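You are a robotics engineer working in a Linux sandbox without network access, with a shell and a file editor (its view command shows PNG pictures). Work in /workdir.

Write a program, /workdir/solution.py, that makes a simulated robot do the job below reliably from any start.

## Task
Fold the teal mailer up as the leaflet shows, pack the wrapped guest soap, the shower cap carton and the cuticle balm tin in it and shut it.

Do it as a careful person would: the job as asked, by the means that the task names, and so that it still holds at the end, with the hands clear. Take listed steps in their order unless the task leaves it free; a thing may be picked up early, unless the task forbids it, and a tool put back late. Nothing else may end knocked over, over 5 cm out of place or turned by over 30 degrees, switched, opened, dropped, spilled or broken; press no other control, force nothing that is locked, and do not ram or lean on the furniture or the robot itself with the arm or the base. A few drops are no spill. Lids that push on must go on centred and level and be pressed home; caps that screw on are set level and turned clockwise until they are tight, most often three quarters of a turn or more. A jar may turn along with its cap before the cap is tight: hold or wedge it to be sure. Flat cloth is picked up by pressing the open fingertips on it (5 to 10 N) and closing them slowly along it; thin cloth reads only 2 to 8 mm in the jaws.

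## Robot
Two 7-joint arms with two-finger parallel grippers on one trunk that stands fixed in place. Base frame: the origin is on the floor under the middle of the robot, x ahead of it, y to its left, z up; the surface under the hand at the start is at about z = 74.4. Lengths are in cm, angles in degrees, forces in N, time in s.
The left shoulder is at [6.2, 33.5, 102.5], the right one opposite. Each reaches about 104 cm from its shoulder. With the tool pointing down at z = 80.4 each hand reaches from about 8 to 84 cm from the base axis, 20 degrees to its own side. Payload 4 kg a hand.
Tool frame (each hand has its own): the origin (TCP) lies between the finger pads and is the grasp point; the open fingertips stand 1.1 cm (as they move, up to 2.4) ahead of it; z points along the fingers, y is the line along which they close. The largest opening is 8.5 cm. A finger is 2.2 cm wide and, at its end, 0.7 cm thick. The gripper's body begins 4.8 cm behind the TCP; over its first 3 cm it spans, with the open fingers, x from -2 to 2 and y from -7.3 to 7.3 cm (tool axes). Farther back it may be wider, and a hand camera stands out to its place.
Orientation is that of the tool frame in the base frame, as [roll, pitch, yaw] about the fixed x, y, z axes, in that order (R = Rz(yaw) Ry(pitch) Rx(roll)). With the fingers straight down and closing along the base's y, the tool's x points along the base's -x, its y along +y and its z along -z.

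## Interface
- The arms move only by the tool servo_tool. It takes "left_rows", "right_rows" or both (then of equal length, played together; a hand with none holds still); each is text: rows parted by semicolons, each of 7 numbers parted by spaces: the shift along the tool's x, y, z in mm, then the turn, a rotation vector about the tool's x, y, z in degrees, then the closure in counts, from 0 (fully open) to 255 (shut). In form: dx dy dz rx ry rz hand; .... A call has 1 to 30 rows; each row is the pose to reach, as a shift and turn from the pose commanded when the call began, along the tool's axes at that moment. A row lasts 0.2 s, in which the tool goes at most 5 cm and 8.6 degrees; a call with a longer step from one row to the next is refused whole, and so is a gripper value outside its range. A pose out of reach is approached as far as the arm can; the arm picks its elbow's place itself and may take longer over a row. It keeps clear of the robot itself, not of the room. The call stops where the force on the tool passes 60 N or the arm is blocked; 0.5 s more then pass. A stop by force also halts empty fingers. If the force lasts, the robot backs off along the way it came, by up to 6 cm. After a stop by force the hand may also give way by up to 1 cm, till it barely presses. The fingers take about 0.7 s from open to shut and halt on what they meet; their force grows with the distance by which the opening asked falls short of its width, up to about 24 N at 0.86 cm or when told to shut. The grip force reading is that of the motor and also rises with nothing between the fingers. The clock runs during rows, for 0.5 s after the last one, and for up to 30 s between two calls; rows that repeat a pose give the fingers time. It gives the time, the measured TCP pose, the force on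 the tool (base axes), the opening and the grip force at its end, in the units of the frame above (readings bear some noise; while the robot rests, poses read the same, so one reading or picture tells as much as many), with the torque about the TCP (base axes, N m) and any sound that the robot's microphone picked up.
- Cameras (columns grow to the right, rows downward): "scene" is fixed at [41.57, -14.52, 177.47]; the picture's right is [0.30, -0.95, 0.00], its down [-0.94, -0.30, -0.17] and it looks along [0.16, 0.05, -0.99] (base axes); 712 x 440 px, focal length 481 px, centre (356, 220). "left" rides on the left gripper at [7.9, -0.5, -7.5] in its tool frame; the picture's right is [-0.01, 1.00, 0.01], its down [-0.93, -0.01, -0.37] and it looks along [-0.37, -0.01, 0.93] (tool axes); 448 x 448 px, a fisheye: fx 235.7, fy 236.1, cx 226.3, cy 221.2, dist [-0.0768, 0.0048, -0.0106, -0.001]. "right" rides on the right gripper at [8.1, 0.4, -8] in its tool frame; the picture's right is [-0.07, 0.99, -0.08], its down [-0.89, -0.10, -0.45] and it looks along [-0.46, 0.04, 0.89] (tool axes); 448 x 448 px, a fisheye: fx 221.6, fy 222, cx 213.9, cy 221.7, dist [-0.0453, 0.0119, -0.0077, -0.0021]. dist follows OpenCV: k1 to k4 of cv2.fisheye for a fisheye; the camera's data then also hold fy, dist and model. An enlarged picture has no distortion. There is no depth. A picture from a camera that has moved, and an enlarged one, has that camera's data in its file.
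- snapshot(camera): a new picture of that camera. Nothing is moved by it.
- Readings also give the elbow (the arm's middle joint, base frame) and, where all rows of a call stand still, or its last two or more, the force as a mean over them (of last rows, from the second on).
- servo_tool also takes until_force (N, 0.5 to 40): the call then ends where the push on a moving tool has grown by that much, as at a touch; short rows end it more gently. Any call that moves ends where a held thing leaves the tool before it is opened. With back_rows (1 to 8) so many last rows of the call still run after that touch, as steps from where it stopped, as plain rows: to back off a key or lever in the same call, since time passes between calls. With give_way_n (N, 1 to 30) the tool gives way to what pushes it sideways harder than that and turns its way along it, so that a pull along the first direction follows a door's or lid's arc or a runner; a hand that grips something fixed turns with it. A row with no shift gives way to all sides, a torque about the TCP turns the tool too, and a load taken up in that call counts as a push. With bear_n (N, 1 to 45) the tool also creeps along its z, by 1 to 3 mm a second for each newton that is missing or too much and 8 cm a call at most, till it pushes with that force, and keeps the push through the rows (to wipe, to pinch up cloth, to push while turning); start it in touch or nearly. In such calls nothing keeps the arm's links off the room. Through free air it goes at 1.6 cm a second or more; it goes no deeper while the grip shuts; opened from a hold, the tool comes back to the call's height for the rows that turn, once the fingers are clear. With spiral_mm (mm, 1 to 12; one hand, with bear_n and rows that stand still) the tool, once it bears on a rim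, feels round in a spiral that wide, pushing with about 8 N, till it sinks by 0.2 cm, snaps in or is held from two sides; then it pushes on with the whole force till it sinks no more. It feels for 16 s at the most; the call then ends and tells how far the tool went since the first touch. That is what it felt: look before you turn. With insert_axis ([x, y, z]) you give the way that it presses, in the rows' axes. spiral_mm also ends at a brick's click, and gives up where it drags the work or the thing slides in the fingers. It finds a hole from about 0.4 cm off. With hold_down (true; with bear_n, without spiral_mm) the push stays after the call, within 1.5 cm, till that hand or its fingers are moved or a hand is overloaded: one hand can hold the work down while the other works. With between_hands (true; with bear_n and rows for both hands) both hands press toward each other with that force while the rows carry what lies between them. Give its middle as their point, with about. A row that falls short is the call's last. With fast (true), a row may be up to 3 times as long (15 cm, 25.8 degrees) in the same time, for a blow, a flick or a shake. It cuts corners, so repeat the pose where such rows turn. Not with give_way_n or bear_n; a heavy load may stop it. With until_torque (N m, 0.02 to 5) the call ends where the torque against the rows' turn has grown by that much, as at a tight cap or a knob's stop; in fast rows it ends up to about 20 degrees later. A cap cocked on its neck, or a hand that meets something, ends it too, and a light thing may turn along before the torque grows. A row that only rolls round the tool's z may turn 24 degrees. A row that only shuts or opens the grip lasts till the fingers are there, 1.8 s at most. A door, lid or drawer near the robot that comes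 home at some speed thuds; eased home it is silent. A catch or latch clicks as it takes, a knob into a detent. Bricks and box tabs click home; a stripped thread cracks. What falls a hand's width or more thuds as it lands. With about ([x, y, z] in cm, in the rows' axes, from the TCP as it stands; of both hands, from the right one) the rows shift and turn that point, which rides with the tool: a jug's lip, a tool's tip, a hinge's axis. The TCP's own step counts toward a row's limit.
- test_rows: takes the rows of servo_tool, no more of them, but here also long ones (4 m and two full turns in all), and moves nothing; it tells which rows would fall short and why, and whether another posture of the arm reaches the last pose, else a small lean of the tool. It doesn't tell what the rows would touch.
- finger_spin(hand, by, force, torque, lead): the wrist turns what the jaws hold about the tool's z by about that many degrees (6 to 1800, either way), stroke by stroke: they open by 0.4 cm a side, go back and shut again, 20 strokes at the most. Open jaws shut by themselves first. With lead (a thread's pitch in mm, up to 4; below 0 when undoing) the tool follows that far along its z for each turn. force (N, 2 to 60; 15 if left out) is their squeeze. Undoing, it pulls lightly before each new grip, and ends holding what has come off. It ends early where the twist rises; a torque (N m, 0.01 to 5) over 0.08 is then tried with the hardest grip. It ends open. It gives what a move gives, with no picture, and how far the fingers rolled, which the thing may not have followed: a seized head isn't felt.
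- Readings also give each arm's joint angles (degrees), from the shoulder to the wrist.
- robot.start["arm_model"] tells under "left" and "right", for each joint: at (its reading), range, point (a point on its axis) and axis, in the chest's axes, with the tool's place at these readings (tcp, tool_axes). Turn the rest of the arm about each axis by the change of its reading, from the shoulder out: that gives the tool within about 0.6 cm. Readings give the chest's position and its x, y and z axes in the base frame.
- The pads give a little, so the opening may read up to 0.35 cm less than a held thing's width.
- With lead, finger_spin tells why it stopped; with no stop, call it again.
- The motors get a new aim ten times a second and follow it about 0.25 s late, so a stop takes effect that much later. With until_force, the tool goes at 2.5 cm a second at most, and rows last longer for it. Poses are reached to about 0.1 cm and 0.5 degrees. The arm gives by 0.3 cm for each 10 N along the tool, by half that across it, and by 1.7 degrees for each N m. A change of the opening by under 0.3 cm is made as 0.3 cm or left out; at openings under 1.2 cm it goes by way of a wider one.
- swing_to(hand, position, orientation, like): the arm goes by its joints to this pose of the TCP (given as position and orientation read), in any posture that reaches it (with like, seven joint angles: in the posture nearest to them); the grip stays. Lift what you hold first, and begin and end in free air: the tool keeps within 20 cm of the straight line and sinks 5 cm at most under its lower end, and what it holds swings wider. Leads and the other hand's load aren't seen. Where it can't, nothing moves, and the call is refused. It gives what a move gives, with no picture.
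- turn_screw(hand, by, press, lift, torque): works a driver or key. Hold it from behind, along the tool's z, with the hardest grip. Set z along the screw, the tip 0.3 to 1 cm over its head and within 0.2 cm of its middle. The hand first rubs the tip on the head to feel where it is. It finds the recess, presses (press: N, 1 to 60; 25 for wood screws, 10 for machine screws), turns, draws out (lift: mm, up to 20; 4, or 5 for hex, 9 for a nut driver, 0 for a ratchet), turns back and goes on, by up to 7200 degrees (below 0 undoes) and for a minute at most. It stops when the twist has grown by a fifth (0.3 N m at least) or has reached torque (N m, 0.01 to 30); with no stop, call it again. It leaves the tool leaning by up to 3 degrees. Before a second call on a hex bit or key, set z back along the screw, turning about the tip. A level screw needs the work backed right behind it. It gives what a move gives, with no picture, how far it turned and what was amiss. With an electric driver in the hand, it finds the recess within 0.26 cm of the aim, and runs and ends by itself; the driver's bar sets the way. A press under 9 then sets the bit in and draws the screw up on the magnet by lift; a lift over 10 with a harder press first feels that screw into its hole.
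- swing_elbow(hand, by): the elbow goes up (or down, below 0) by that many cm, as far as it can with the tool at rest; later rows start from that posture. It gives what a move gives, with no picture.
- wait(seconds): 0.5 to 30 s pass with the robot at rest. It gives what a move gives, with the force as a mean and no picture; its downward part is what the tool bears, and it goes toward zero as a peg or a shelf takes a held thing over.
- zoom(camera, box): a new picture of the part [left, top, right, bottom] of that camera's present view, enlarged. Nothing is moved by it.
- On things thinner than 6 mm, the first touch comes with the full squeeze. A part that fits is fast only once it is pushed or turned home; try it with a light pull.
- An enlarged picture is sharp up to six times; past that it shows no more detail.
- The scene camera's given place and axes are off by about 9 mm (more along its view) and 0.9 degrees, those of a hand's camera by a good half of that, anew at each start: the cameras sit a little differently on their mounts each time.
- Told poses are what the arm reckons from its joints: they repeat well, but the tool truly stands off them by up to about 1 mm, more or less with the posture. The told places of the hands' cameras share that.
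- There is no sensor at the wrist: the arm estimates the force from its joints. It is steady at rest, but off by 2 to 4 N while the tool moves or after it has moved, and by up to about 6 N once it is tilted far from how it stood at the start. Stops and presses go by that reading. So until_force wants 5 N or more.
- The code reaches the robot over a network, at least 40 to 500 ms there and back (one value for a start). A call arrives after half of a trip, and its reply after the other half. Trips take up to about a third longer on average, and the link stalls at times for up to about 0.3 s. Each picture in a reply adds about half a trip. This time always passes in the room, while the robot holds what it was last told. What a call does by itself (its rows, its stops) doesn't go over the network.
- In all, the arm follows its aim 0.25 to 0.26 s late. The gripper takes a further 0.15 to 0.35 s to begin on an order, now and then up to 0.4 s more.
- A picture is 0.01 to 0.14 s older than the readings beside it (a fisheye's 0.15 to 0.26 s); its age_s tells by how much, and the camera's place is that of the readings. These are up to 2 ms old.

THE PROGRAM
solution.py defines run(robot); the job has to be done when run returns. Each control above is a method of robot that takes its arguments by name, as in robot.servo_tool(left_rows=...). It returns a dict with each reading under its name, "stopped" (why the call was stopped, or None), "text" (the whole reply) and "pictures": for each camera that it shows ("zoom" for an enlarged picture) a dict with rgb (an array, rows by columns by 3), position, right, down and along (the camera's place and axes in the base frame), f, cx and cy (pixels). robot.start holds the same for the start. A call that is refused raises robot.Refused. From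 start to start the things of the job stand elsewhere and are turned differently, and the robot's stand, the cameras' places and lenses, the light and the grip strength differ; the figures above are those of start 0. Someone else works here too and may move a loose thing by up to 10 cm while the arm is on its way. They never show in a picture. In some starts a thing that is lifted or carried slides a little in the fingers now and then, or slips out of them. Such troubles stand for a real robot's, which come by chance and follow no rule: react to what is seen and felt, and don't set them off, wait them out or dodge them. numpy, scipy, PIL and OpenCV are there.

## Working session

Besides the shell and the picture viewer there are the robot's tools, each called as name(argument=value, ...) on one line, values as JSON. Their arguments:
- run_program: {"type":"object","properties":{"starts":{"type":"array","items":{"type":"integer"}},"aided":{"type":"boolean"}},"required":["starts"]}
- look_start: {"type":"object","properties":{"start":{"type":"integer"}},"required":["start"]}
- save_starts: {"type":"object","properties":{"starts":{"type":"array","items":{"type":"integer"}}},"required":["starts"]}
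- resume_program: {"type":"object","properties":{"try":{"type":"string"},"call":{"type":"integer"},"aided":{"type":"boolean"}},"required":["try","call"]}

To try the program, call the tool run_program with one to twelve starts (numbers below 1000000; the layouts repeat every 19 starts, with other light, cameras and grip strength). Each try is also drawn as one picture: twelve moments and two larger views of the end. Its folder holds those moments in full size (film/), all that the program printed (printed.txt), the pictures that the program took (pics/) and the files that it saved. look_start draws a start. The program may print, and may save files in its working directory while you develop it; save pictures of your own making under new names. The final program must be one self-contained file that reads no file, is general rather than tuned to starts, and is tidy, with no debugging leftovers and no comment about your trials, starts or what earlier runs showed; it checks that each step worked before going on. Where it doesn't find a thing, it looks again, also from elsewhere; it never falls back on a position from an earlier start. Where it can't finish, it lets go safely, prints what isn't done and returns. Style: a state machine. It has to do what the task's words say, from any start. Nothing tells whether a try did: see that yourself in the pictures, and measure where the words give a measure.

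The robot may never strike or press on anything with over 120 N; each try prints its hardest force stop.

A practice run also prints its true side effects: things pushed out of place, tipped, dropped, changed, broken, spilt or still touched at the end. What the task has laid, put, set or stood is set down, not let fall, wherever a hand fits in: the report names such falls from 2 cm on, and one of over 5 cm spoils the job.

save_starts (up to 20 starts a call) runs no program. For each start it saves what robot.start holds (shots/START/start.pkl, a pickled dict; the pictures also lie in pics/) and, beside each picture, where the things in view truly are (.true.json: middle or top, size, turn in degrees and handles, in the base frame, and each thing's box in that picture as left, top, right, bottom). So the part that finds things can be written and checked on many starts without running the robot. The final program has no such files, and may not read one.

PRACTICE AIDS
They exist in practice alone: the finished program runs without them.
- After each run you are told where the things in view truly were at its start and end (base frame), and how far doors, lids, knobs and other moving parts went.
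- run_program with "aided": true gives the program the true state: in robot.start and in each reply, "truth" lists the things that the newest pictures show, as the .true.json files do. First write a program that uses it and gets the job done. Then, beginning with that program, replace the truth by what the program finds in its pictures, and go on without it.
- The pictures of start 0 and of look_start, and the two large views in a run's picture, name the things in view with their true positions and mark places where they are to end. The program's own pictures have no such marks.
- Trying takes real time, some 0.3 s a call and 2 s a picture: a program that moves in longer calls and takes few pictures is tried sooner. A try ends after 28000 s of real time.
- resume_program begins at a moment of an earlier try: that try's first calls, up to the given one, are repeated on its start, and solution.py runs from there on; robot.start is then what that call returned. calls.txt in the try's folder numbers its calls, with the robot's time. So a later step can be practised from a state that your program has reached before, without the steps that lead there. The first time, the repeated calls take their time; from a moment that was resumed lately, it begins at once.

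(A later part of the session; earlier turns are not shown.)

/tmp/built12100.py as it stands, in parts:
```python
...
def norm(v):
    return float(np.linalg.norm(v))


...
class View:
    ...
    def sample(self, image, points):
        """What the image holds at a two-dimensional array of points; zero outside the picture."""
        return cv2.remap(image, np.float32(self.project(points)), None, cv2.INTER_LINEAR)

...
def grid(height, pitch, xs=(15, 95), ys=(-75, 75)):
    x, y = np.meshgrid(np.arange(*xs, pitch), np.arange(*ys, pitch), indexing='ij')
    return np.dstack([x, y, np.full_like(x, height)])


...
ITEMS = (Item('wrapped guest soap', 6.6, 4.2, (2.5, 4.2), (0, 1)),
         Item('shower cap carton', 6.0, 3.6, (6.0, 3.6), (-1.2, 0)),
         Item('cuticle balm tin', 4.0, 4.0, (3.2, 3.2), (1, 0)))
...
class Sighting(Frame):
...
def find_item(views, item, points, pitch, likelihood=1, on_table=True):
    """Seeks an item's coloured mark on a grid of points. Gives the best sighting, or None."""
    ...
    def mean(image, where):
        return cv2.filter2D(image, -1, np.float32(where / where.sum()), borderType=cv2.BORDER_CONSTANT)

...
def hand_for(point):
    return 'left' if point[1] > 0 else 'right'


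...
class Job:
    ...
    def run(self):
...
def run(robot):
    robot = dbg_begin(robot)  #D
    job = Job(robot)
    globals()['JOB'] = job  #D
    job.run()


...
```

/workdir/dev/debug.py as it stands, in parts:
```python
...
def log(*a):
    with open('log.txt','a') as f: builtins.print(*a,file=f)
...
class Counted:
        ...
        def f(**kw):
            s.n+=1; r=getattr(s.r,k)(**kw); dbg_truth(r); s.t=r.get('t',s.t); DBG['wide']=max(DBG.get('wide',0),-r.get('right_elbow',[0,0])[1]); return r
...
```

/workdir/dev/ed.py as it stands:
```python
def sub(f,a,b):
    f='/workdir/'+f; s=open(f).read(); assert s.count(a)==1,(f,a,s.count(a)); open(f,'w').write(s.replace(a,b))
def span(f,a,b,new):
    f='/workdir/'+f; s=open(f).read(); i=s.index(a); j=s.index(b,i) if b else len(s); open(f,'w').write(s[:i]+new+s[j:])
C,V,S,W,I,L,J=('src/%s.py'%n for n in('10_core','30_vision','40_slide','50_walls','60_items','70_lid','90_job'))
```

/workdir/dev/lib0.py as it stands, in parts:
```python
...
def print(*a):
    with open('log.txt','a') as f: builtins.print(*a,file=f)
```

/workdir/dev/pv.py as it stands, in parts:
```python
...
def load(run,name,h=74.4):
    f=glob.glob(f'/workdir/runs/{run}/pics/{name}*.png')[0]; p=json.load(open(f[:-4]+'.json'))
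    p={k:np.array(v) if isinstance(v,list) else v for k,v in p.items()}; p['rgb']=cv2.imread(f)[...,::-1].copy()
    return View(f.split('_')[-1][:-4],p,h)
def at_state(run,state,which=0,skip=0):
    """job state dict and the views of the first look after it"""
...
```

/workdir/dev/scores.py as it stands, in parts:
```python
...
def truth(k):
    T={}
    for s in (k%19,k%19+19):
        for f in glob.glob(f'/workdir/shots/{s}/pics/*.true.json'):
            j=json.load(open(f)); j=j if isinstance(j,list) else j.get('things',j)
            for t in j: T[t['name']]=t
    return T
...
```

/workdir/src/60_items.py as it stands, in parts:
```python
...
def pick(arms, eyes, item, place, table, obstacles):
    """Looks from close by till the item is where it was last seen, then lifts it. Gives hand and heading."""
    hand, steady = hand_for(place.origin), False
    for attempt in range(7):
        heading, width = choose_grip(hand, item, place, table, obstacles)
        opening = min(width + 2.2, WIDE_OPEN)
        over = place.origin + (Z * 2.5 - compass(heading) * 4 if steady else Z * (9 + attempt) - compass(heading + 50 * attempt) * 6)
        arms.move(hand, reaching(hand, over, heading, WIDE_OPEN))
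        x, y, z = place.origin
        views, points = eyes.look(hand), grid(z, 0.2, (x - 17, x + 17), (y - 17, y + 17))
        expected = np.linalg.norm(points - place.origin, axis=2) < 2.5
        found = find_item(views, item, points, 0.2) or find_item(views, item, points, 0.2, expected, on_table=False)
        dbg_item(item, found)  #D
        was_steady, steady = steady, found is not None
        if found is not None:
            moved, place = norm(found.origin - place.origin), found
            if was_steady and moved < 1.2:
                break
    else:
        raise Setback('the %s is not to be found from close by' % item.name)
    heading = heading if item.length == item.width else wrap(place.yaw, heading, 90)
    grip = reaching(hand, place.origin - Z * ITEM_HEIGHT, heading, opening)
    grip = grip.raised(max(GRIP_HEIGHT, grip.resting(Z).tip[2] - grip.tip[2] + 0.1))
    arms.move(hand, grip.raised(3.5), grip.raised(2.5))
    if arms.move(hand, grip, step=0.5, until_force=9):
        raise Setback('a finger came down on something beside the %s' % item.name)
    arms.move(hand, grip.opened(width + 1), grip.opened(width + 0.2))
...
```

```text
truly, parts that move: teal mailer right front ear turns from 90 (shut) to 0 (open) degrees: -0 at the start, -0.3 to 172 on the way, 89.5 at the end; teal mailer right wall top turns from 90 (shut) to 0 (open) degrees: -0 at the start, -0 to 102.6 on the way, 87.9 at the end; teal mailer right outer wall turns from 90 (shut) to 0 (open) degrees: -0 at the start, -1 to 90.4 on the way, 89.5 at the end; teal mailer right inner wall turns from 90 (shut) to 0 (open) degrees: 0 at the start, 0 to 107.4 on the way, 91.5 at the end; teal mailer front wall turns from 90 (shut) to 0 (open) degrees: 0 at the start, -49.6 to 137.2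 on the way, 89.1 at the end; teal mailer right back ear turns from 90 (shut) to 0 (open) degrees: -0 at the start, -0 to 172 on the way, 89.5 at the end; teal mailer left inner wall turns from 90 (shut) to 0 (open) degrees: -0 at the start, -0 to 102 on the way, 91.6 at the end; teal mailer left back ear turns from 90 (shut) to 0 (open) degrees: 0 at the start, 0 to 172 on the way, 89.5 at the end
The mailer is folded, packed and shut.

start 52: the program ran to its end; ended at 844 s after 453 calls; force stops 0; side effects: none; picture: runs/057_start52/film.png
truly, at the start (base frame, cm): teal mailer middle [63.0, -6.5, 73.2], turned 99.0 degrees; wrapped guest soap middle [70.1, -31.1, 74.0], turned -158.0 degrees; teal mailer inside top [62.6, -6.6, 73.3], turned 99.0 degrees; shower cap carton middle [36.2, -32.0, 74.0], turned -172.0 degrees; cuticle balm tin middle [44.4, 24.1, 73.9], turned 91.0 degrees; teal mailer left lid wing middle [47.9, -20.0, 73.2], turned to 0.0 degrees (shut 90.0, open 0.0); teal mailer left back ear middle [56.7, -19.5, 73.2], turned to 0.0 degrees (shut 90.0, open 0.0); teal mailer left inner wall middle [66.0, -25.0, 73.2], turned to 0.0 degrees (shut 90.0, open 0.0); teal mailer left wall top middle [65.5, -21.9, 73.2], turned to 0.0 degrees (shut 90.0, open 0.0); teal mailer left outer wall middle [65.0, -18.9, 73.2], turned to -0.0 degrees (shut 90.0, open 0.0); teal mailer right lid wing middle [44.5, 1.6, 73.2], turned to 0.0 degrees (shut 90.0, open 0.0); teal mailer right back ear middle [52.9, 3.8, 73.2], turned to 0.0 degrees (shut 90.0, open 0.0); teal mailer right inner wall middle [60.1, 12.0, 73.2], turned to 0.0 degrees (shut 90.0, open 0.0); teal mailer lid middle [46.4, -9.2, 73.2], turned to -0.0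 degrees (shut 90.0, open 0.0); teal mailer right wall top middle [60.6, 8.9, 73.2], turned to 0.0 degrees (shut 90.0, open 0.0); teal mailer tuck flap middle [38.4, -10.4, 73.2], turned to -0.0 degrees (shut 90.0, open 0.0)
truly, at the end (base frame, cm): teal mailer middle [57.6, -0.2, 73.2], turned -89.0 degrees; wrapped guest soap middle [57.1, -5.7, 74.2], turned 2.0 degrees; teal mailer inside top [58.0, -0.1, 73.3], turned -89.0 degrees; cuticle balm tin middle [56.8, 0.1, 74.1], turned -29.0 degrees; teal mailer left wall top middle [57.5, 9.2, 79.0], turned to 87.9 degrees (shut 90.0, open 0.0); teal mailer right wall top middle [57.8, -9.5, 79.0], turned to 87.4 degrees (shut 90.0, open 0.0); teal mailer right front ear middle [54.6, -9.6, 76.0], turned to 89.5 degrees (shut 90.0, open 0.0); teal mailer left front ear middle [54.3, 9.2, 76.0], turned to 89.5 degrees (shut 90.0, open 0.0); teal mailer left lid wing middle [57.3, 8.6, 76.8], turned to 88.9 degrees (shut 90.0, open 0.0); teal mailer right lid wing middle [57.6, -8.9, 76.8], turned to 88.9 degrees (shut 90.0, open 0.0); teal mailer left outer wall middle [57.5, 9.5, 76.1], turned to 89.5 degrees (shut 90.0, open 0.0); teal mailer right outer wall middle [57.8, -9.8, 76.1], turned to 89.5 degrees (shut 90.0, open 0.0); teal mailer left inner wall middle [57.5, 8.9, 76.2], turned to 91.4 degrees (shut 90.0, open 0.0); teal mailer right inner wall middle [57.8, -9.2, 76.2], turned to 91.9 degrees (shut 90.0, open 0.0); teal mailer left back ear middle [60.6, 9.2, 75.9], turned to 89.5 degrees (shut 90.0, open 0.0); teal mailer right back ear middle [60.8, -9.5, 75.9], turned to 89.5 degrees (shut 90.0, open 0.0)
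truly, parts that move: teal mailer left lid wing turns from 90 (shut) to 0 (open) degrees: 0 at the start, -0.2 to 97.8 on the way, 88.9 at the end; teal mailer left back ear turns from 90 (shut) to 0 (open) degrees: 0 at the start, 0 to 172 on the way, 89.5 at the end; teal mailer left inner wall turns from 90 (shut) to 0 (open) degrees: 0 at the start, 0 to 106.9 on the way, 91.4 at the end; teal mailer left wall top turns from 90 (shut) to 0 (open) degrees: 0 at the start, -0.1 to 101.5 on the way, 87.9 at the end; teal mailer left outer wall turns from 90 (shut) to 0 (open) degrees: -0 at the start, -0.9 to 90.4 on the way, 89.5 at the end; teal mailer right lid wing turns from 90 (shut) to 0 (open) degrees: 0 at the start, -8.1 to 97.2 on the way, 88.9 at the end; teal mailer right back ear turns from 90 (shut) to 0 (open) degrees: 0 at the start, 0 to 172 on the way, 89.5 at the end; teal mailer right inner wall turns from 90 (shut) to 0 (open) degrees: 0 at the start, 0 to 106.6 on the way, 91.9 at the end
make_room: what the hand held has slipped out
The mailer is folded, packed and shut.

start 53: the program ran to its end; ended at 767 s after 437 calls; force stops 0; side effects: none; picture: runs/057_start53/film.png
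truly, at the start (base frame, cm): teal mailer middle [59.2, -15.1, 74.8], turned 66.0 degrees; wrapped guest soap middle [68.8, -43.9, 75.6], turned 60.0 degrees; teal mailer inside top [58.8, -14.9, 74.9], turned 66.0 degrees; shower cap carton middle [63.1, 22.0, 75.6], turned -161.0 degrees; cuticle balm tin middle [40.6, -33.6, 75.5], turned 76.0 degrees; teal mailer tuck flap middle [36.4, -5.0, 74.8], turned to -0.0 degrees (shut 90.0, open 0.0); teal mailer right lid wing middle [48.0, 1.8, 74.8], turned to 0.0 degrees (shut 90.0, open 0.0); teal mailer lid middle [43.7, -8.3, 74.8], turned to -0.0 degrees (shut 90.0, open 0.0); teal mailer left inner wall middle [51.7, -32.2, 74.8], turned to 0.0 degrees (shut 90.0, open 0.0); teal mailer left wall top middle [52.9, -29.4, 74.8], turned to 0.0 degrees (shut 90.0, open 0.0); teal mailer left front ear middle [62.1, -29.2, 74.8], turned to -0.0 degrees (shut 90.0, open 0.0); teal mailer left outer wall middle [54.2, -26.5, 74.8], turned to -0.0 degrees (shut 90.0, open 0.0); teal mailer right back ear middle [56.3, -0.9, 74.8], turned to 0.0 degrees (shut 90.0, open 0.0); teal mailer back wall middle [51.4, -11.6, 74.8], turned to -0.0 degrees (shut 90.0, open 0.0); teal mailer left lid wing middle [39.2, -18.2, 74.8], turned to 0.0 degrees (shut 90.0, open 0.0); teal mailer left back ear middle [46.8, -22.5, 74.8], turned to 0.0 degrees (shut 90.0, open 0.0)
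truly, at the end (base frame, cm): teal mailer right wall top middle [57.1, -9.6, 80.6], turned to 86.7 degrees (shut 90.0, open 0.0); teal mailer left wall top middle [57.1, 9.2, 80.6], turned to 88.2 degrees (shut 90.0, open 0.0); teal mailer right lid wing middle [57.0, -9.0, 78.4], turned to 88.8 degrees (shut 90.0, open 0.0); teal mailer right outer wall middle [57.1, -9.8, 77.7], turned to 89.5 degrees (shut 90.0, open 0.0); teal mailer left lid wing middle [56.9, 8.6, 78.4], turned to 88.3 degrees (shut 90.0, open 0.0); teal mailer left outer wall middle [57.1, 9.4, 77.7], turned to 89.6 degrees (shut 90.0, open 0.0); teal mailer right inner wall middle [57.1, -9.3, 77.8], turned to 92.7 degrees (shut 90.0, open 0.0); teal mailer left inner wall middle [57.1, 8.9, 77.8], turned to 91.7 degrees (shut 90.0, open 0.0); teal mailer lid middle [57.1, -0.2, 80.6], turned to 89.0 degrees (shut 90.0, open 0.0); teal mailer tuck flap middle [51.7, -0.2, 78.0], turned to 90.6 degrees (shut 90.0, open 0.0); teal mailer front wall middle [51.5, -0.2, 77.7], turned to 89.1 degrees (shut 90.0, open 0.0); teal mailer back wall middle [62.6, -0.2, 77.7], turned to 91.2 degrees (shut 90.0, open 0.0)
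truly, parts that move: teal mailer tuck flap turns from 90 (shut) to 0 (open) degrees: -0 at the start, -0 to 113 on the way, 90.6 at the end; teal mailer right lid wing turns from 90 (shut) to 0 (open) degrees: 0 at the start, 0 to 99.1 on the way, 88.8 at the end; teal mailer lid turns from 90 (shut) to 0 (open) degrees: -0 at the start, -3.7 to 89 on the way, 89 at the end; teal mailer left inner wall turns from 90 (shut) to 0 (open) degrees: 0 at the start, -0.1 to 103 on the way, 91.7 at the end; teal mailer left wall top turns from 90 (shut) to 0 (open) degrees: 0 at the start, 0 to 101.4 on the way, 88.2 at the end; teal mailer left front ear turns from 90 (shut) to 0 (open) degrees: -0 at the start, -0 to 172 on the way, 89.5 at the end; teal mailer left outer wall turns from 90 (shut) to 0 (open) degrees: -0 at the start, -0.6 to 90.4 on the way, 89.6 at the end; teal mailer right back ear turns from 90 (shut) to 0 (open) degrees: 0 at the start, 0 to 172 on the way, 89.5 at the end
The mailer is folded, packed and shut.

start 54: the program ran to its end; ended at 784 s after 402 calls; force stops 0; side effects: none; picture: runs/057_start54/film.png
truly, at the start (base frame, cm): teal mailer middle [45.1, -15.7, 74.7], turned -101.0 degrees; wrapped guest soap middle [54.5, -44.8, 75.4], turned 97.0 degrees; teal mailer inside top [45.5, -15.8, 74.8], turned -101.0 degrees; shower cap carton middle [75.4, 9.3, 75.5], turned -5.0 degrees; cuticle balm tin middle [47.7, -49.4, 75.5], turned 177.0 degrees; teal mailer left front ear middle [39.2, -2.5, 74.7], turned to -0.0 degrees (shut 90.0, open 0.0); teal mailer left outer wall middle [47.5, -3.4, 74.7], turned to -0.0 degrees (shut 90.0, open 0.0); teal mailer right inner wall middle [41.4, -34.0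, 74.7], turned to 0.0 degrees (shut 90.0, open 0.0); teal mailer left wall top middle [48.1, -0.4, 74.7], turned to 0.0 degrees (shut 90.0, open 0.0); teal mailer front wall middle [36.8, -14.0, 74.7], turned to 0.0 degrees (shut 90.0, open 0.0); teal mailer left inner wall middle [48.8, 2.6, 74.7], turned to 0.0 degrees (shut 90.0, open 0.0); teal mailer right wall top middle [42.0, -31.0, 74.7], turned to 0.0 degrees (shut 90.0, open 0.0); teal mailer right back ear middle [50.9, -28.9, 74.7], turned to 0.0 degrees (shut 90.0, open 0.0); teal mailer left back ear middle [55.6, -5.8, 74.7], turned to 0.0 degrees (shut 90.0, open 0.0); teal mailer right lid wing middle [59.6, -29.8, 74.7], turned to 0.0 degrees (shut 90.0, open 0.0); teal mailer right outer wall middle [42.6, -28.0, 74.7], turned to 0.0 degrees (shut 90.0, open 0.0)
truly, at the end (base frame, cm): teal mailer inside top [58.1, -0.1, 74.8], turned -89.0 degrees; teal mailer left wall top middle [57.5, 9.3, 80.5], turned to 88.4 degrees (shut 90.0, open 0.0); teal mailer right wall top middle [57.8, -9.5, 80.5], turned to 87.7 degrees (shut 90.0, open 0.0); teal mailer left outer wall middle [57.5, 9.5, 77.6], turned to 89.6 degrees (shut 90.0, open 0.0); teal mailer left lid wing middle [57.4, 8.7, 78.3], turned to 88.1 degrees (shut 90.0, open 0.0); teal mailer right outer wall middle [57.8, -9.7, 77.6], turned to 89.6 degrees (shut 90.0, open 0.0); teal mailer right lid wing middle [57.6, -8.9, 78.3], turned to 88.4 degrees (shut 90.0, open 0.0); teal mailer left inner wall middle [57.5, 9.0, 77.7], turned to 91.8 degrees (shut 90.0, open 0.0); teal mailer right inner wall middle [57.8, -9.2, 77.7], turned to 92.0 degrees (shut 90.0, open 0.0); teal mailer lid middle [57.7, -0.1, 80.4], turned to 89.6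 degrees (shut 90.0, open 0.0); teal mailer tuck flap middle [52.2, -0.2, 77.7], turned to 90.0 degrees (shut 90.0, open 0.0); teal mailer front wall middle [52.0, -0.2, 77.6], turned to 89.1 degrees (shut 90.0, open 0.0); teal mailer back wall middle [63.2, 0.0, 77.6], turned to 91.3 degrees (shut 90.0, open 0.0)
truly, parts that move: teal mailer left front ear turns from 90 (shut) to 0 (open) degrees: -0 at the start, -0 to 172 on the way, 89.5 at the end; teal mailer left outer wall turns from 90 (shut) to 0 (open) degrees: -0 at the start, -0.6 to 90.4 on the way, 89.6 at the end; teal mailer right inner wall turns from 90 (shut) to 0 (open) degrees: 0 at the start, 0 to 107.3 on the way, 92 at the end; teal mailer left wall top turns from 90 (shut) to 0 (open) degrees: 0 at the start, -0.1 to 100.7 on the way, 88.4 at the end; teal mailer front wall turns from 90 (shut) to 0 (open) degrees: 0 at the start, -50.1 to 132.4 on the way, 89.1 at the end; teal mailer left inner wall turns from 90 (shut) to 0 (open) degrees: 0 at the start, 0 to 102.9 on the way, 91.8 at the end; teal mailer right wall top turns from 90 (shut) to 0 (open) degrees: 0 at the start, 0 to 101.6 on the way, 87.7 at the end; teal mailer right back ear turns from 90 (shut) to 0 (open) degrees: 0 at the start, 0 to 172 on the way, 89.5 at the end
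The mailer is folded, packed and shut.

start 55: the program ran to its end; ended at 793 s after 439 calls; force stops 0; side effects: none; picture: runs/057_start55/film.png
truly, at the start (base frame, cm): teal mailer middle [51.9, 2.8, 74.9], turned -97.0 degrees; wrapped guest soap middle [64.2, -23.4, 75.7], turned -145.0 degrees; teal mailer inside top [52.3, 2.8, 75.0], turned -97.0 degrees; shower cap carton middle [40.5, -25.9, 75.7], turned -27.0 degrees; cuticle balm tin middle [47.4, 33.3, 75.6], turned -134.0 degrees; teal mailer left outer wall middle [53.4, 15.2, 74.9], turned to -0.0 degrees (shut 90.0, open 0.0); teal mailer left wall top middle [53.8, 18.3, 74.9], turned to 0.0 degrees (shut 90.0, open 0.0); teal mailer left inner wall middle [54.2, 21.4, 74.9], turned to 0.0 degrees (shut 90.0, open 0.0); teal mailer left front ear middle [45.1, 15.5, 74.9], turned to -0.0 degrees (shut 90.0, open 0.0); teal mailer left back ear middle [61.6, 13.5, 74.9], turned to 0.0 degrees (shut 90.0, open 0.0); teal mailer front wall middle [43.5, 3.8, 74.9], turned to 0.0 degrees (shut 90.0, open 0.0); teal mailer back wall middle [60.4, 1.8, 74.9], turned to -0.0 degrees (shut 90.0, open 0.0); teal mailer left lid wing middle [70.2, 11.6, 74.9], turned to 0.0 degrees (shut 90.0, open 0.0); teal mailer right inner wall middle [49.7, -15.8, 74.9], turned to 0.0 degrees (shut 90.0, open 0.0); teal mailer right wall top middle [50.1, -12.7, 74.9], turned to 0.0 degrees (shut 90.0, open 0.0); teal mailer right front ear middle [42.3, -7.9, 74.9], turned to -0.0 degrees (shut 90.0, open 0.0)
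truly, at the end (base frame, cm): teal mailer left wall top middle [57.5, 9.3, 80.7], turned to 87.9 degrees (shut 90.0, open 0.0); teal mailer right wall top middle [57.5, -9.5, 80.7], turned to 87.6 degrees (shut 90.0, open 0.0); teal mailer left lid wing middle [57.3, 8.7, 78.6], turned to 88.1 degrees (shut 90.0, open 0.0); teal mailer right lid wing middle [57.3, -8.9, 78.6], turned to 88.9 degrees (shut 90.0, open 0.0); teal mailer left outer wall middle [57.5, 9.5, 77.8], turned to 89.6 degrees (shut 90.0, open 0.0); teal mailer right outer wall middle [57.5, -9.7, 77.8], turned to 89.5 degrees (shut 90.0, open 0.0); teal mailer left inner wall middle [57.5, 9.0, 77.9], turned to 92.2 degrees (shut 90.0, open 0.0); teal mailer right inner wall middle [57.5, -9.2, 77.9], turned to 91.7 degrees (shut 90.0, open 0.0); teal mailer lid middle [57.5, -0.1, 80.8], turned to 88.4 degrees (shut 90.0, open 0.0); teal mailer tuck flap middle [52.0, -0.1, 78.2], turned to 91.2 degrees (shut 90.0, open 0.0); teal mailer front wall middle [51.9, -0.1, 77.8], turned to 89.1 degrees (shut 90.0, open 0.0); teal mailer back wall middle [63.0, -0.1, 77.8], turned to 91.3 degrees (shut 90.0, open 0.0)
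truly, parts that move: teal mailer left outer wall turns from 90 (shut) to 0 (open) degrees: -0 at the start, -0.9 to 90.4 on the way, 89.6 at the end; teal mailer left wall top turns from 90 (shut) to 0 (open) degrees: 0 at the start, 0 to 103.4 on the way, 87.9 at the end; teal mailer left inner wall turns from 90 (shut) to 0 (open) degrees: 0 at the start, 0 to 102.2 on the way, 92.2 at the end; teal mailer left front ear turns from 90 (shut) to 0 (open) degrees: -0 at the start, -0 to 172 on the way, 89.5 at the end; teal mailer left back ear turns from 90 (shut) to 0 (open) degrees: 0 at the start, 0 to 172 on the way, 89.5 at the end; teal mailer front wall turns from 90 (shut) to 0 (open) degrees: 0 at the start, -51 to 135.1 on the way, 89.1 at the end; teal mailer back wall turns from 90 (shut) to 0 (open) degrees: -0 at the start, -0 to 91.8 on the way, 91.3 at the end; teal mailer left lid wing turns from 90 (shut) to 0 (open) degrees: 0 at the start, -8.1 to 97.7 on the way, 88.1 at the end
The mailer is folded, packed and shut.

start 56: the program ran to its end; ended at 775 s after 421 calls; force stops 0; side effects: none; picture: runs/057_start56/film.png
truly, at the start (base frame, cm): teal mailer middle [60.6, -19.2, 74.4], turned -25.0 degrees; wrapped guest soap middle [52.1, 15.3, 75.2], turned 66.0 degrees; teal mailer inside top [60.8, -18.9, 74.5], turned -25.0 degrees; shower cap carton middle [51.5, -38.9, 75.2], turned 119.0 degrees; cuticle balm tin middle [65.8, -45.3, 75.2], turned 115.0 degrees; teal mailer left inner wall middle [43.6, -11.4, 74.4], turned to -0.0 degrees (shut 90.0, open 0.0); teal mailer left wall top middle [46.4, -12.7, 74.4], turned to -0.0 degrees (shut 90.0, open 0.0); teal mailer left back ear middle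 [53.4, -6.7, 74.4], turned to 0.0 degrees (shut 90.0, open 0.0); teal mailer left outer wall middle [49.2, -14.0, 74.4], turned to -0.0 degrees (shut 90.0, open 0.0); teal mailer left lid wing middle [57.8, 0.8, 74.4], turned to 0.0 degrees (shut 90.0, open 0.0); teal mailer front wall middle [57.0, -26.9, 74.4], turned to 0.0 degrees (shut 90.0, open 0.0); teal mailer left front ear middle [46.4, -21.8, 74.4], turned to -0.0 degrees (shut 90.0, open 0.0); teal mailer right front ear middle [67.8, -31.7, 74.4], turned to -0.0 degrees (shut 90.0, open 0.0); teal mailer back wall middle [64.2, -11.5, 74.4], turned to -0.0 degrees (shut 90.0, open 0.0); teal mailer lid middle [67.7, -3.9, 74.4], turned to -0.0 degrees (shut 90.0, open 0.0); teal mailer tuck flap middle [71.1, 3.4, 74.4], turned to -0.0 degrees (shut 90.0, open 0.0)
truly, at the end (base frame, cm): teal mailer right wall top middle [57.9, -9.6, 80.2], turned to 87.3 degrees (shut 90.0, open 0.0); teal mailer left wall top middle [57.8, 9.1, 80.2], turned to 88.1 degrees (shut 90.0, open 0.0); teal mailer right lid wing middle [57.8, -9.0, 78.1], turned to 88.8 degrees (shut 90.0, open 0.0); teal mailer right outer wall middle [57.9, -9.9, 77.3], turned to 89.5 degrees (shut 90.0, open 0.0); teal mailer left lid wing middle [57.6, 8.6, 78.1], turned to 88.5 degrees (shut 90.0, open 0.0); teal mailer left outer wall middle [57.8, 9.4, 77.3], turned to 89.6 degrees (shut 90.0, open 0.0); teal mailer left inner wall middle [57.8, 8.9, 77.4], turned to 91.6 degrees (shut 90.0, open 0.0); teal mailer lid middle [57.8, -0.3, 80.2], turned to 88.5 degrees (shut 90.0, open 0.0); teal mailer tuck flap middle [52.4, -0.3, 77.6], turned to 91.0 degrees (shut 90.0, open 0.0); teal mailer front wall middle [52.2, -0.3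, 77.3], turned to 89.1 degrees (shut 90.0, open 0.0); teal mailer back wall middle [63.4, -0.2, 77.3], turned to 91.3 degrees (shut 90.0, open 0.0)
truly, parts that move: teal mailer left inner wall turns from 90 (shut) to 0 (open) degrees: -0 at the start, -0 to 107.2 on the way, 91.6 at the end; teal mailer left wall top turns from 90 (shut) to 0 (open) degrees: -0 at the start, -0 to 103.1 on the way, 88.1 at the end; teal mailer left back ear turns from 90 (shut) to 0 (open) degrees: 0 at the start, 0 to 172 on the way, 89.5 at the end; teal mailer left outer wall turns from 90 (shut) to 0 (open) degrees: -0 at the start, -0.6 to 90.4 on the way, 89.6 at the end; teal mailer left lid wing turns from 90 (shut) to 0 (open) degrees: 0 at the start, 0 to 98.5 on the way, 88.5 at the end; teal mailer front wall turns from 90 (shut) to 0 (open) degrees: 0 at the start, -49.8 to 134.8 on the way, 89.1 at the end; teal mailer left front ear turns from 90 (shut) to 0 (open) degrees: -0 at the start, -0 to 172 on the way, 89.5 at the end; teal mailer right front ear turns from 90 (shut) to 0 (open) degrees: -0 at the start, -0 to 172 on the way, 89.5 at the end
The mailer is folded, packed and shut.
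```

```bash
cd /workdir; sed -n '/^Item/,$p' src/30_vision.py; grep -n -B2 -A32 "^class View" src/30_vision.py | cut -d- -f2- | cut -c1-150; grep "item shower" runs/057_start49/log.txt | head -24 | cut -c14- | tr '\n' ';'; grep -h "^under" runs/057*/log.txt | grep -o "[lr]fe=[0-9]*" | sort | uniq -c | tr '\n' ' '; cat dev/P; ls runs/057_start49/pics | sed -n 15,60p | grep png | tr '\n' ' '
```

```text
Item = namedtuple('Item', 'name length width mark tint')
ITEM_HEIGHT = 1.7
ITEMS = (Item('wrapped guest soap', 6.6, 4.2, (2.5, 4.2), (0, 1)),
         Item('shower cap carton', 6.0, 3.6, (6.0, 3.6), (-1.2, 0)),
         Item('cuticle balm tin', 4.0, 4.0, (3.2, 3.2), (1, 0)))
FAINT, PLAIN = 0.1, 0.15


class Sighting(Frame):
    """An item's middle and long direction, and how well its mark stood out."""

    def __init__(self, origin, yaw, score):
        super().__init__(origin, yaw)
        self.score = score


def find_item(views, item, points, pitch, likelihood=1, on_table=True):
    """Seeks an item's coloured mark on a grid of points. Gives the best sighting, or None."""
    size = math.ceil(6 / pitch)
    x, y = np.mgrid[-size:size + 1, -size:size + 1] * pitch

    def mean(image, where):
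        return cv2.filter2D(image, -1, np.float32(where / where.sum()), borderType=cv2.BORDER_CONSTANT)

    best = (FAINT, None)
    for view in views:
        red, blue, light = view.colour.transpose(2, 0, 1)
        tint = item.tint[0] * red + item.tint[1] * (blue - 1.5 * np.maximum(np.abs(red) - 0.1, 0))
        pale = np.float32((light + np.maximum(red, 0) / 2 > -0.9) * (1 - view.teal))
        tint = view.sample(np.float32(np.maximum(tint, 0) * cv2.erode(pale, np.ones((3, 3)))), points)
        ring = np.abs(np.hypot(x, y) - 5) < 1
        table, teal = (mean(seen_as([view], kind, points), ring) for kind in ('table', 'teal'))
        lies_free = (table > 0.25) & (table + teal > 0.55) if on_table else True
        weight = likelihood * lies_free * np.clip(2.5 * mean(view.sample(pale, points), np.hypot(x, y) < 2.2) - 1.2, 0, 1)
        for angle in range(0, 180, 10) if item.length > item.width else [0]:
            along, across = x * cos(angle) + y * sin(angle), y * cos(angle) - x * sin(angle)
            a, b = np.abs(along) - item.mark[0] / 2, np.abs(across) - item.mark[1] / 2
            ends, sides = (a > 0) & (a < 1) & (b < 0), (b > 0) & (b < 1) & (a < 0)
            around = [mean(tint, strip & (way * sign > 0)) for strip, way in ((ends, along), (sides, across)) for sign in (1, -1)]
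            score = (mean(tint, (a < 0) & (b < 0)) - (np.max(around, axis=0) + np.mean(around, axis=0)) / 2) * weight
            if score.max() > best[0]:
                best = score.max(), points.reshape(-1, 3)[score.argmax()], angle, tint
    DBG['score'] = best[0]  #D
    if best[1] is None:
        return None
    score, middle, angle, tint = best
    slope = np.dot(np.dstack(np.gradient(cv2.GaussianBlur(tint, (0, 0), 0.3 / pitch))), (1, 1j))
    slope = slope[np.linalg.norm(points - middle, axis=2) < max(item.mark) / 2 + 0.7]
    edges = np.angle(np.sum(slope ** 4 / (np.abs(slope) ** 2 + 1e-9)), deg=True) / 4
    return Sighting(middle, wrap(edges, angle, 90), score)


class Eyes:
    """Takes pictures and corrects them by what is known of the cameras' mounts."""

    def __init__(self, robot):
        self.robot, self.height = robot, SURFACE
        self.mounts = {camera: np.zeros(6) for camera in ('scene', *HANDS)}

    def look(self, *cameras):
        self.robot.wait(seconds=0.5)
        views = [View(camera, self.robot.snapshot(camera=camera)['pictures'][camera], self.height) for camera in cameras]
        for view in views:
            view.remount(self.mounts[view.camera])
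        return views
# -------------------------------------------------------------------- seeing

5:class View:
    """One picture with its camera, and which of its pixels show teal card or the bare table."""

    def __init__(self, camera, picture, height):
        self.camera, self.picture = camera, picture
        self.remount(np.zeros(6))
        red, green, blue = np.log(cv2.GaussianBlur(np.float32(picture['rgb']), (0, 0), 0.8) + 12).transpose(2, 0, 1)
        colour = np.dstack([red - green, blue - green, green])
        self.inside = np.float32(cv2.erode(np.uint8(green > 3), np.ones((3, 3))))
        glare = red > math.log(251 + 12)
        self.colour = colour - self._table_colour(colour, height)
        red, blue, light = self.colour.transpose(2, 0, 1)
        red[glare] = np.maximum(red[glare], 0)
        limit = np.clip(0.62 * np.median(np.append(red[red < -0.42], [-0.78] * 500)), -0.5, -0.34)
        self.teal = closed(np.uint8((red < limit) | (light < -0.5) & (red < -0.36)))
        red, blue = cv2.blur(red, (3, 3)), cv2.blur(blue, (3, 3))
        shade = np.clip(blue, 0.8 * np.minimum(light, 0), 0)
        self.table = np.uint8((np.hypot(red, blue - shade) < 0.075) & (light > -0.7))
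        self.edge_distance = distance_inside(1 - self.teal) - distance_inside(self.teal)

    def _table_colour(self, colour, height):
        samples = self.sample(colour, grid(height, 1.5, (44, 72), (-45, 45))).reshape(-1, 3)
        samples = samples[(samples[:, 0] > -0.3) & (samples[:, 2] > 4.2)]
        if not len(samples):
            return np.median(colour, axis=(0, 1))
        alike = np.linalg.norm(samples[::5, None, :2] - samples[:, :2], axis=2) < 0.04
        warmth = np.exp(6 * (samples[::5, 0] - samples[::5, 1]))
        return np.median(samples[alike[np.argmax(alike.sum(1) * warmth)]], axis=0)

    def remount(self, error):
        """Corrects the told place and axes by a shift and a turn in the camera's own axes."""
        told = np.column_stack([self.picture[axis] for axis in ('right', 'down', 'along')])
        self.position, self.axes = self.picture['position'] + told @ error[:3], told @ rotation(error[3:])
  [ 59.8 -23.4] 118 score 0.29 err [ 0.1 -0.5] 1;  [ 59.8 -23. ] 116 score 0.28 err [ 0.1 -0.1] -1;  [ 59.8 -23. ] 117 score 0.28 err [ 0.1 -0.1] 0;  [ 59.8 -23. ] 118 score 0.32 err [ 0.1 -0.1] 1;  [ 59.8 -23. ] 117 score 0.33 err [ 0.1 -0.1] -0;  none 0.10;  [ 59.8 -23. ] 117 score 0.32 err [ 0.1 -0.1] -0;  none 0.10;  [ 59.6 -23. ] 117 score 0.30 err [-0.1 -0.1] 0;  none 0.10;  [ 59.8 -23. ] 117 score 0.34 err [ 0.1 -0.1] -0;  [ 59.8 -23.4] 117 score 0.29 err [ 0.1 -0.5] 0;  [ 59.8 -23. ] 117 score 0.28 err [ 0.1 -0.1] 0;  [ 59.8 -23.4] 118 score 0.27 err [ 0.1 -0.5] 1;  [ 59.8 -23. ] 118 score 0.32 err [ 0.1 -0.1] 1;  [ 59.8 -23. ] 117 score 0.34 err [ 0.1 -0.1] -0;  none 0.10;  [ 59.8 -23. ] 117 score 0.32 err [ 0.1 -0.1] -0;  none 0.10;  [ 59.6 -23. ] 117 score 0.29 err [-0.1 -0.1] 0;  none 0.10;  [ 59.8 -23. ] 117 score 0.34 err [ 0.1 -0.1]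 0;  [ 59.8 -23.4] 118 score 0.29 err [ 0.1 -0.5] 1;  [ 59.8 -23. ] 116 score 0.27 err [ 0.1 -0.1] -1;      2 lfe=87      11 lfe=88       2 lfe=89       6 lfe=90       2 rfe=87      12 rfe=88       1 rfe=89       6 rfe=90 #!/usr/bin/env python3
"""P run pattern [slice] : montage"""
import sys,glob,cv2,re,os,numpy as np
run=sorted(glob.glob('/workdir/runs/'+sys.argv[1]) or glob.glob('/workdir/runs/'+sys.argv[1]+'*'))[-1]
f=[x for x in sorted(glob.glob(run+'/pics/*.png')) if re.search(sys.argv[2],x.split('/')[-1])]
if len(sys.argv)>3: f=eval('f['+sys.argv[3]+']')
a=[cv2.imread(x) for x in f]; H=int(os.environ.get('H',360))
a=[cv2.resize(x,(x.shape[1]*H//x.shape[0],H),interpolation=cv2.INTER_AREA) for x in a]
for x,n in zip(a,f): cv2.putText(x,n.split('/')[-1],(3,15),0,.5,(0,0,255),1)
rows=[[]]
for x in a:
    if sum(y.shape[1] for y in rows[-1])+x.shape[1]>1440: rows.append([])
    rows[-1].append(x)
rows=[np.hstack(r) for r in rows]; W=max(r.shape[1] for r in rows)
cv2.imwrite('/workdir/dev/v.png',np.vstack([np.pad(r,((0,0),(0,W-r.shape[1]),(0,0))) for r in rows]))
013_right.png 017_left.png 018_right.png 034_scene.png 035_left.png 036_right.png 040_scene.png 041_left.png 042_right.png 050_scene.png 051_left.png 052_right.png 060_scene.png 061_left.png 062_right.png 070_right.png 073_right.png 077_right.png 080_right.png 084_right.png 087_right.png 091_right.png 092_zoom.png 
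```

```bash
cd /workdir; H=300 dev/P 057_start49 "07[03]_right"; cat dev/pv.py
```

```text
import sys,json,glob,pickle; sys.path[:0]=['/workdir','/workdir/dev']
from solution import *
def load(run,name,h=74.4):
    f=glob.glob(f'/workdir/runs/{run}/pics/{name}*.png')[0]; p=json.load(open(f[:-4]+'.json'))
    p={k:np.array(v) if isinstance(v,list) else v for k,v in p.items()}; p['rgb']=cv2.imread(f)[...,::-1].copy()
    return View(f.split('_')[-1][:-4],p,h)
def at_state(run,state,which=0,skip=0):
    """job state dict and the views of the first look after it"""
    S=pickle.load(open(f'/workdir/runs/{run}/states.pkl','rb')); n,d=[(n,d) for n,d in ((n,pickle.loads(b)) for n,b in S.items()) if d['state']==state][which]
    calls=[l.split() for l in open(f'/workdir/runs/{run}/calls.txt')]; snaps=[int(c[0]) for c in calls if c[0].isdigit() and c[3]=='snapshot']
    pics=sorted(f.split('/')[-1][:-4] for f in glob.glob(f'/workdir/runs/{run}/pics/*.png') if 'zoom' not in f and '/000_' not in f)
    assert len(pics)==len(snaps),(len(pics),len(snaps))
    starts=[i for i,s in enumerate(snaps) if s>n and snaps[i-1]!=s-1]; i=starts[skip]; names=[pics[i]]
    while i+1<len(snaps) and snaps[i+1]==snaps[i]+1: i+=1; names.append(pics[i])
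    views=[load(run,x,d['height']) for x in names]; [v.remount(d['mounts'][v.camera]) for v in views]
    return d,views,names
```

View /workdir/dev/v.png

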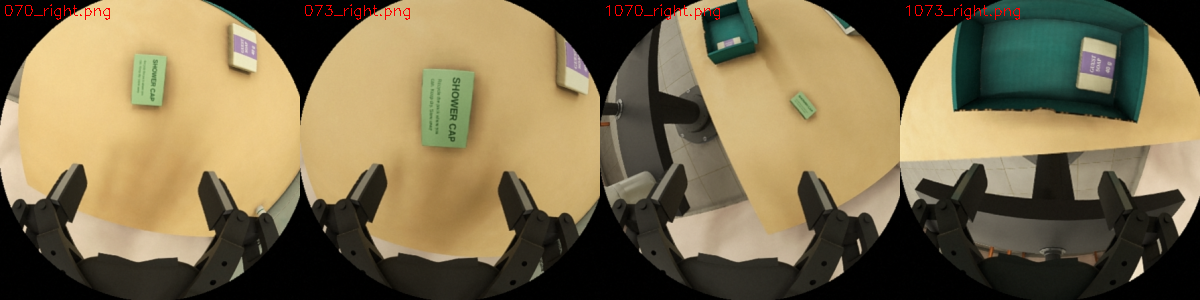

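```bash
cd /workdir; cat dev/scores.py | head -40; python3 - <<'EOF'
import sys; sys.path.insert(0,'dev')
from pv import *
for n,(x,y) in (('070_right',(215,120)),('073_right',(190,160)),('1073_right',(180,100))):
    v=load('057_start49',n,73.6); np.set_printoptions(precision=2)
    s=np.s_[y-25:y+25,x-8:x+8]
    print(n,np.median(v.colour[s].reshape(-1,3),0),v.teal[s].mean(),np.median(v.picture['rgb'][s].reshape(-1,3),0))
EOF
```

```text
import sys; sys.path.insert(0,'/workdir/dev')
from pv import *
import solution, os
from multiprocessing import Pool
cv2.setNumThreads(1)
def truth(k):
    T={}
    for s in (k%19,k%19+19):
        for f in glob.glob(f'/workdir/shots/{s}/pics/*.true.json'):
            j=json.load(open(f)); j=j if isinstance(j,list) else j.get('things',j)
            for t in j: T[t['name']]=t
    return T
def one(run):
    k=int(run.split('start')[1]); T=truth(k)
    try: d,views,names=at_state(run,'make_room',0,0)
    except Exception as e: return run+' '+repr(e)
    pts=grid(d['height']+ITEM_HEIGHT,.4); o=run
    for it in ITEMS:
        if it.name not in T: o+=' | ?'; continue
        c=np.array(T[it.name]['centre']); near=np.linalg.norm((pts-c)[...,:2],axis=2)<6
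        tr=[];fa=[]
        for v in views:
            DBG['mask']=near; find_item([v],it,pts,.4); tr.append(DBG['score'])
        DBG['mask']=~near; f=find_item(views,it,pts,.4)
        o+=' | %s F%.2f%s'%(' '.join('%2.0f'%(100*x) for x in tr),DBG['score'],np.round(f.origin[:2]) if DBG['score']>.08 else '')
    return o
if __name__=='__main__':
    runs=[os.path.basename(os.path.dirname(f)) for f in sorted(glob.glob('/workdir/runs/0[45]*/states.pkl')) if f.split('/')[3][:3] in sys.argv[1:]]
    for o in Pool(2).imap(one,runs): print(o)
070_right [-0.31  0.03  0.  ] 0.0 [169. 200. 139.]
073_right [-0.39  0.14  0.26] 0.925 [144. 171. 115.]
1073_right [-0.89  0.3  -0.58] 1.0 [40. 96. 85.]
```

```bash
cd /workdir; cat > /tmp/c.py <<'EOF'
import sys; sys.path.insert(0,'/workdir/dev')
from pv import *
from scores import truth
from multiprocessing import Pool
import os
def one(run):
    k=int(run.split('start')[1]); T=truth(k)
    try: d,views,names=at_state(run,'make_room',0,0)
    except Exception as e: return None
    o=[]
    for v in views:
        r,g,b=np.log(cv2.GaussianBlur(np.float32(v.picture['rgb']),(0,0),.8)+12).transpose(2,0,1)
        c=np.array(T['shower cap carton']['centre']); pts=grid(d['height']+1.7,.3,(c[0]-.9,c[0]+1),(c[1]-.9,c[1]+1))
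        if v.sample(v.inside,pts).min()<1: continue
        t=cv2.erode(v.teal,np.ones((5,5)))>0
        if t.sum()<200: continue
        o.append((k,v.camera[0],np.median(v.sample(b-r,pts)),np.median(v.sample(v.colour[...,0].copy(),pts)),*np.percentile((b-r)[t],(2,50))))
    return o
runs={r.split('start')[1]:r for r in [os.path.basename(os.path.dirname(f)) for f in sorted(glob.glob('/workdir/runs/0[45]*/states.pkl'))]}
A=[x for o in Pool(2).map(one,runs.values()) if o for x in o]
B=np.array([a[2:] for a in A]); np.set_printoptions(precision=2)
print(len(B)); print(np.percentile(B,(0,2,10,50,90,98,100),axis=0))
for i in np.argsort(-B[:,0])[:4].tolist()+np.argsort(B[:,2])[:4].tolist(): print(A[i][:2],B[i])
EOF
python3 /tmp/c.py
```

```text
122
[[-0.22 -0.38  0.3   0.46]
 [-0.2  -0.34  0.33  0.5 ]
 [-0.15 -0.33  0.39  0.53]
 [-0.05 -0.26  0.49  0.67]
 [ 0.03 -0.19  0.62  0.8 ]
 [ 0.14 -0.04  0.7   0.87]
 [ 0.18 -0.01  0.78  0.91]]
(1, 's') [ 0.18 -0.22  0.76  0.86]
(15, 'r') [ 0.16 -0.26  0.71  0.8 ]
(21, 'r') [ 0.15 -0.31  0.78  0.89]
(21, 'l') [ 0.11 -0.3   0.6   0.78]
(5, 's') [-0.14 -0.24  0.3   0.5 ]
(47, 'r') [-0.18 -0.25  0.32  0.51]
(49, 's') [-0.13 -0.28  0.33  0.51]
(55, 'l') [-0.2  -0.27  0.33  0.52]
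```

```bash
cd /workdir/dev; python3 - <<'EOF'
from ed import *
sub(V,'''        glare = red > math.log(251 + 12)
''','''        glare, bluish = red > math.log(251 + 12), blue - red > 0.2
''')
sub(V,'''        red, blue = cv2.blur(red, (3, 3)), cv2.blur(blue, (3, 3))
''','''        self.pale = np.float32((light + np.maximum(red, 0) / 2 > -0.9) * (1 - self.teal * bluish))
        red, blue = cv2.blur(red, (3, 3)), cv2.blur(blue, (3, 3))
''')
sub(V,'''show teal card or the bare table."""''','''show teal card, the bare table or anything pale."""''')
sub(V,'''        red, blue, light = view.colour.transpose(2, 0, 1)
        tint =''','''        red, blue, _ = view.colour.transpose(2, 0, 1)
        tint =''')
sub(V,'''        pale = np.float32((light + np.maximum(red, 0) / 2 > -0.9) * (1 - view.teal))
''','')
sub(V,'cv2.erode(pale,','cv2.erode(view.pale,')
sub(V,'view.sample(pale, points)','view.sample(view.pale, points)')
sub(I,'hand, steady = hand_for(place.origin), False','hand, steady, trust = hand_for(place.origin), False, 0')
sub(I,'''            moved, place = norm(found.origin - place.origin), found
            if was_steady and moved < 1.2:
                break
''','''            trust = trust + 1 + 2 * was_steady if norm(found.origin - place.origin) < 1.2 else 0
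            place = found
            if trust >= 3:
                break
''')
EOF
cat SC; ./SC 055 057 | sed 's/_start/ /' | cut -c1-130; cd ..; python3 - <<'EOF'
import sys; sys.path.insert(0,'dev')
from pv import *
for n in ('070_right','073_right'):
    v=load('057_start49',n,73.6); f=find_item([v],ITEMS[1],grid(75.3,.2,(43,77),(-40,-6)),.2); print(f.origin,f.yaw,f.score)
EOF
```

```text
cd /workdir; dev/B nopic.py; sed -i "s/best = (FAINT, None)/best = (0.01, None)/; s/ \/ 2) \* weight$/ \/ 2) * weight * DBG['mask']/; $1" solution.py; python3 dev/scores.py 045 048 049 053 054; dev/B nopic.py
045 0 | 10 10 24 F0.24[ 58. -39.] | 10 10 10 F0.10[ 87. -16.] | 32 13 10 F0.32[73. 17.]
[ 59.2 -22.6  75.3] 117.1755721866851 0.3238896131515503sed: -e expression #1, char 100: missing command
multiprocessing.pool.RemoteTraceback: 
"""
Traceback (most recent call last):
  File "/workdir/dev/scores.py", line 25, in one
    o+=' | %s F%.2f%s'%(' '.join('%2.0f'%(100*x) for x in tr),DBG['score'],np.round(f.origin[:2]) if DBG['score']>.08 else '')
                                                                                    ^^^^^^^^
AttributeError: 'NoneType' object has no attribute 'origin'
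"""

The above exception was the direct cause of the following exception:

Traceback (most recent call last):
  File "/workdir/dev/scores.py", line 29, in <module>
    for o in Pool(2).imap(one,runs): print(o)
             ~~~~~~~~~~~~^^^^^^^^^^
AttributeError: 'NoneType' object has no attribute 'origin'
Traceback (most recent call last):
  File "<stdin>", line 4, in <module>
AttributeError: 'NoneType' object has no attribute 'origin'
```

```bash
cd /workdir; sed -i 's/045 048 049 053 054/053 054 055 057/' dev/SC; dev/SC | sed 's/_start/ /' | cut -c1-110; python3 - <<'EOF'
import sys; sys.path.insert(0,'dev')
from pv import *
for n in ('070_right','073_right'):
    v=load('057_start49',n,73.6); f=find_item([v],ITEMS[1],grid(75.3,.2,(43,77),(-40,-6)),.2,on_table=False); print(f.origin,f.yaw,f.score)
EOF
```

```text
053 20 | 24  1 21 F0.07 | 19 18 13 F0.07 | 45  1 40 F0.04
053 27 | 22  1  1 F0.05 |  1  1 22 F0.10[ 79. -18.] | 30 39 29 F0.03
053 31 | 26  1 28 F0.13[ 91. -54.] | 17 21 16 F0.13[82.  3.] | 47 23 49 F0.04
053 32 | 22 17 23 F0.12[ 33. -12.] | 20 16 19 F0.07 | 38 50 19 F0.02
053 33 | 20 13 26 F0.08[44. 25.] | 25 15 26 F0.12[80.  2.] | 41  2  4 F0.04
053 35 |  1  1 21 F0.04 | 20 18 12 F0.10[81. -7.] | 43  1  3 F0.02
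054 18 | 21 20 15 F0.05 |  2 18 28 F0.03 | 43  1 35 F0.02
054 21 | 20  1 28 F0.05 |  9 24 17 F0.09[90. 27.] | 40  1 44 F0.02
054 22 | 25  1 31 F0.08[ 88. -58.] | 19 20 14 F0.09[83.  9.] | 37  1 45 F0.03
054 27 | 22  1  1 F0.05 |  1  1 21 F0.11[ 78. -18.] | 30 39 29 F0.04
054 35 |  1  1 22 F0.04 | 21 18 13 F0.12[82. -7.] | 41  1  2 F0.03
054 36 | 12 13 17 F0.13[47. 34.] | 15  9 16 F0.06 | 25 11  3 F0.09[85. 68.]
055 36 | 12 13 17 F0.13[47. 34.] | 15  9 16 F0.06 | 25 12  3 F0.08
055 38 | 25  1 23 F0.09[ 86. -36.] |  5  1 13 F0.09[89.  1.] | 33 36  1 F0.02
055 39 | 20 10 21 F0.06 | 16 19 12 F0.09[88. -4.] |  1  1 47 F0.04
055 40 |  1  7 28 F0.10[89.  1.] | 21 20 13 F0.08 | 46  1 42 F0.02
055 41 |  8  1 27 F0.07 | 21 27 10 F0.08[82.  7.] | 11  1 38 F0.10[76. 63.]
055 42 |  4 18  1 F0.09[87. 59.] | 26 13 25 F0.10[86. 59.] | 43 19 33 F0.01
055 43 |  1  1 21 F0.05 | 26 27 14 F0.05 | 45  1 38 F0.02
055 44 | 23 21 13 F0.03 | 29 15 30 F0.08[ 92. -18.] | 42  2 37 F0.03
055 45 | 24  1 21 F0.06 |  3  1  1 F0.06 | 39 40 25 F0.13[93. 48.]
055 46 | 24  3  1 F0.05 | 24  7 20 F0.08 | 35 32 24 F0.09[87. 45.]
057 46 | 24  5  1 F0.05 | 22  7 19 F0.07 | 36 32 23 F0.08[87. 46.]
057 47 | 22 15 10 F0.07 | 16 13 20 F0.08 | 37 32 24 F0.04
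057 48 | 16  1  4 F0.06 | 18  1 15 F0.04 | 36 49 27 F0.05
057 49 | 20 18 25 F0.09[85. -0.] | 21 16 29 F0.08[81. 38.] |  1  1  1 F0.02
057 50 |  6  1 28 F0.06 | 20 19 15 F0.08 | 52 16 55 F0.04
057 51 | 22 12 23 F0.05 | 23 20 22 F0.10[78. 23.] | 39 39 18 F0.02
057 52 | 23  1 23 F0.09[44. 24.] | 23 13 28 F0.10[79.  2.] | 28  1  1 F0.05
057 53 | 20  1 21 F0.03 | 21 21 14 F0.04 | 46 15 20 F0.03
057 54 |  1  9 28 F0.07 | 24 24 16 F0.10[83. -1.] | 52  1  2 F0.02
057 55 | 23 15 26 F0.14[47. 34.] |  6 13 26 F0.07 | 25 15  4 F0.03
057 56 | 20 23  1 F0.06 |  1 17  2 F0.03 | 46  1 22 F0.03
[ 59.2 -22.6  75.3] 117.1755721866851 0.3238896
[ 59.2 -22.8  75.3] 117.18696407861268 0.36262
```

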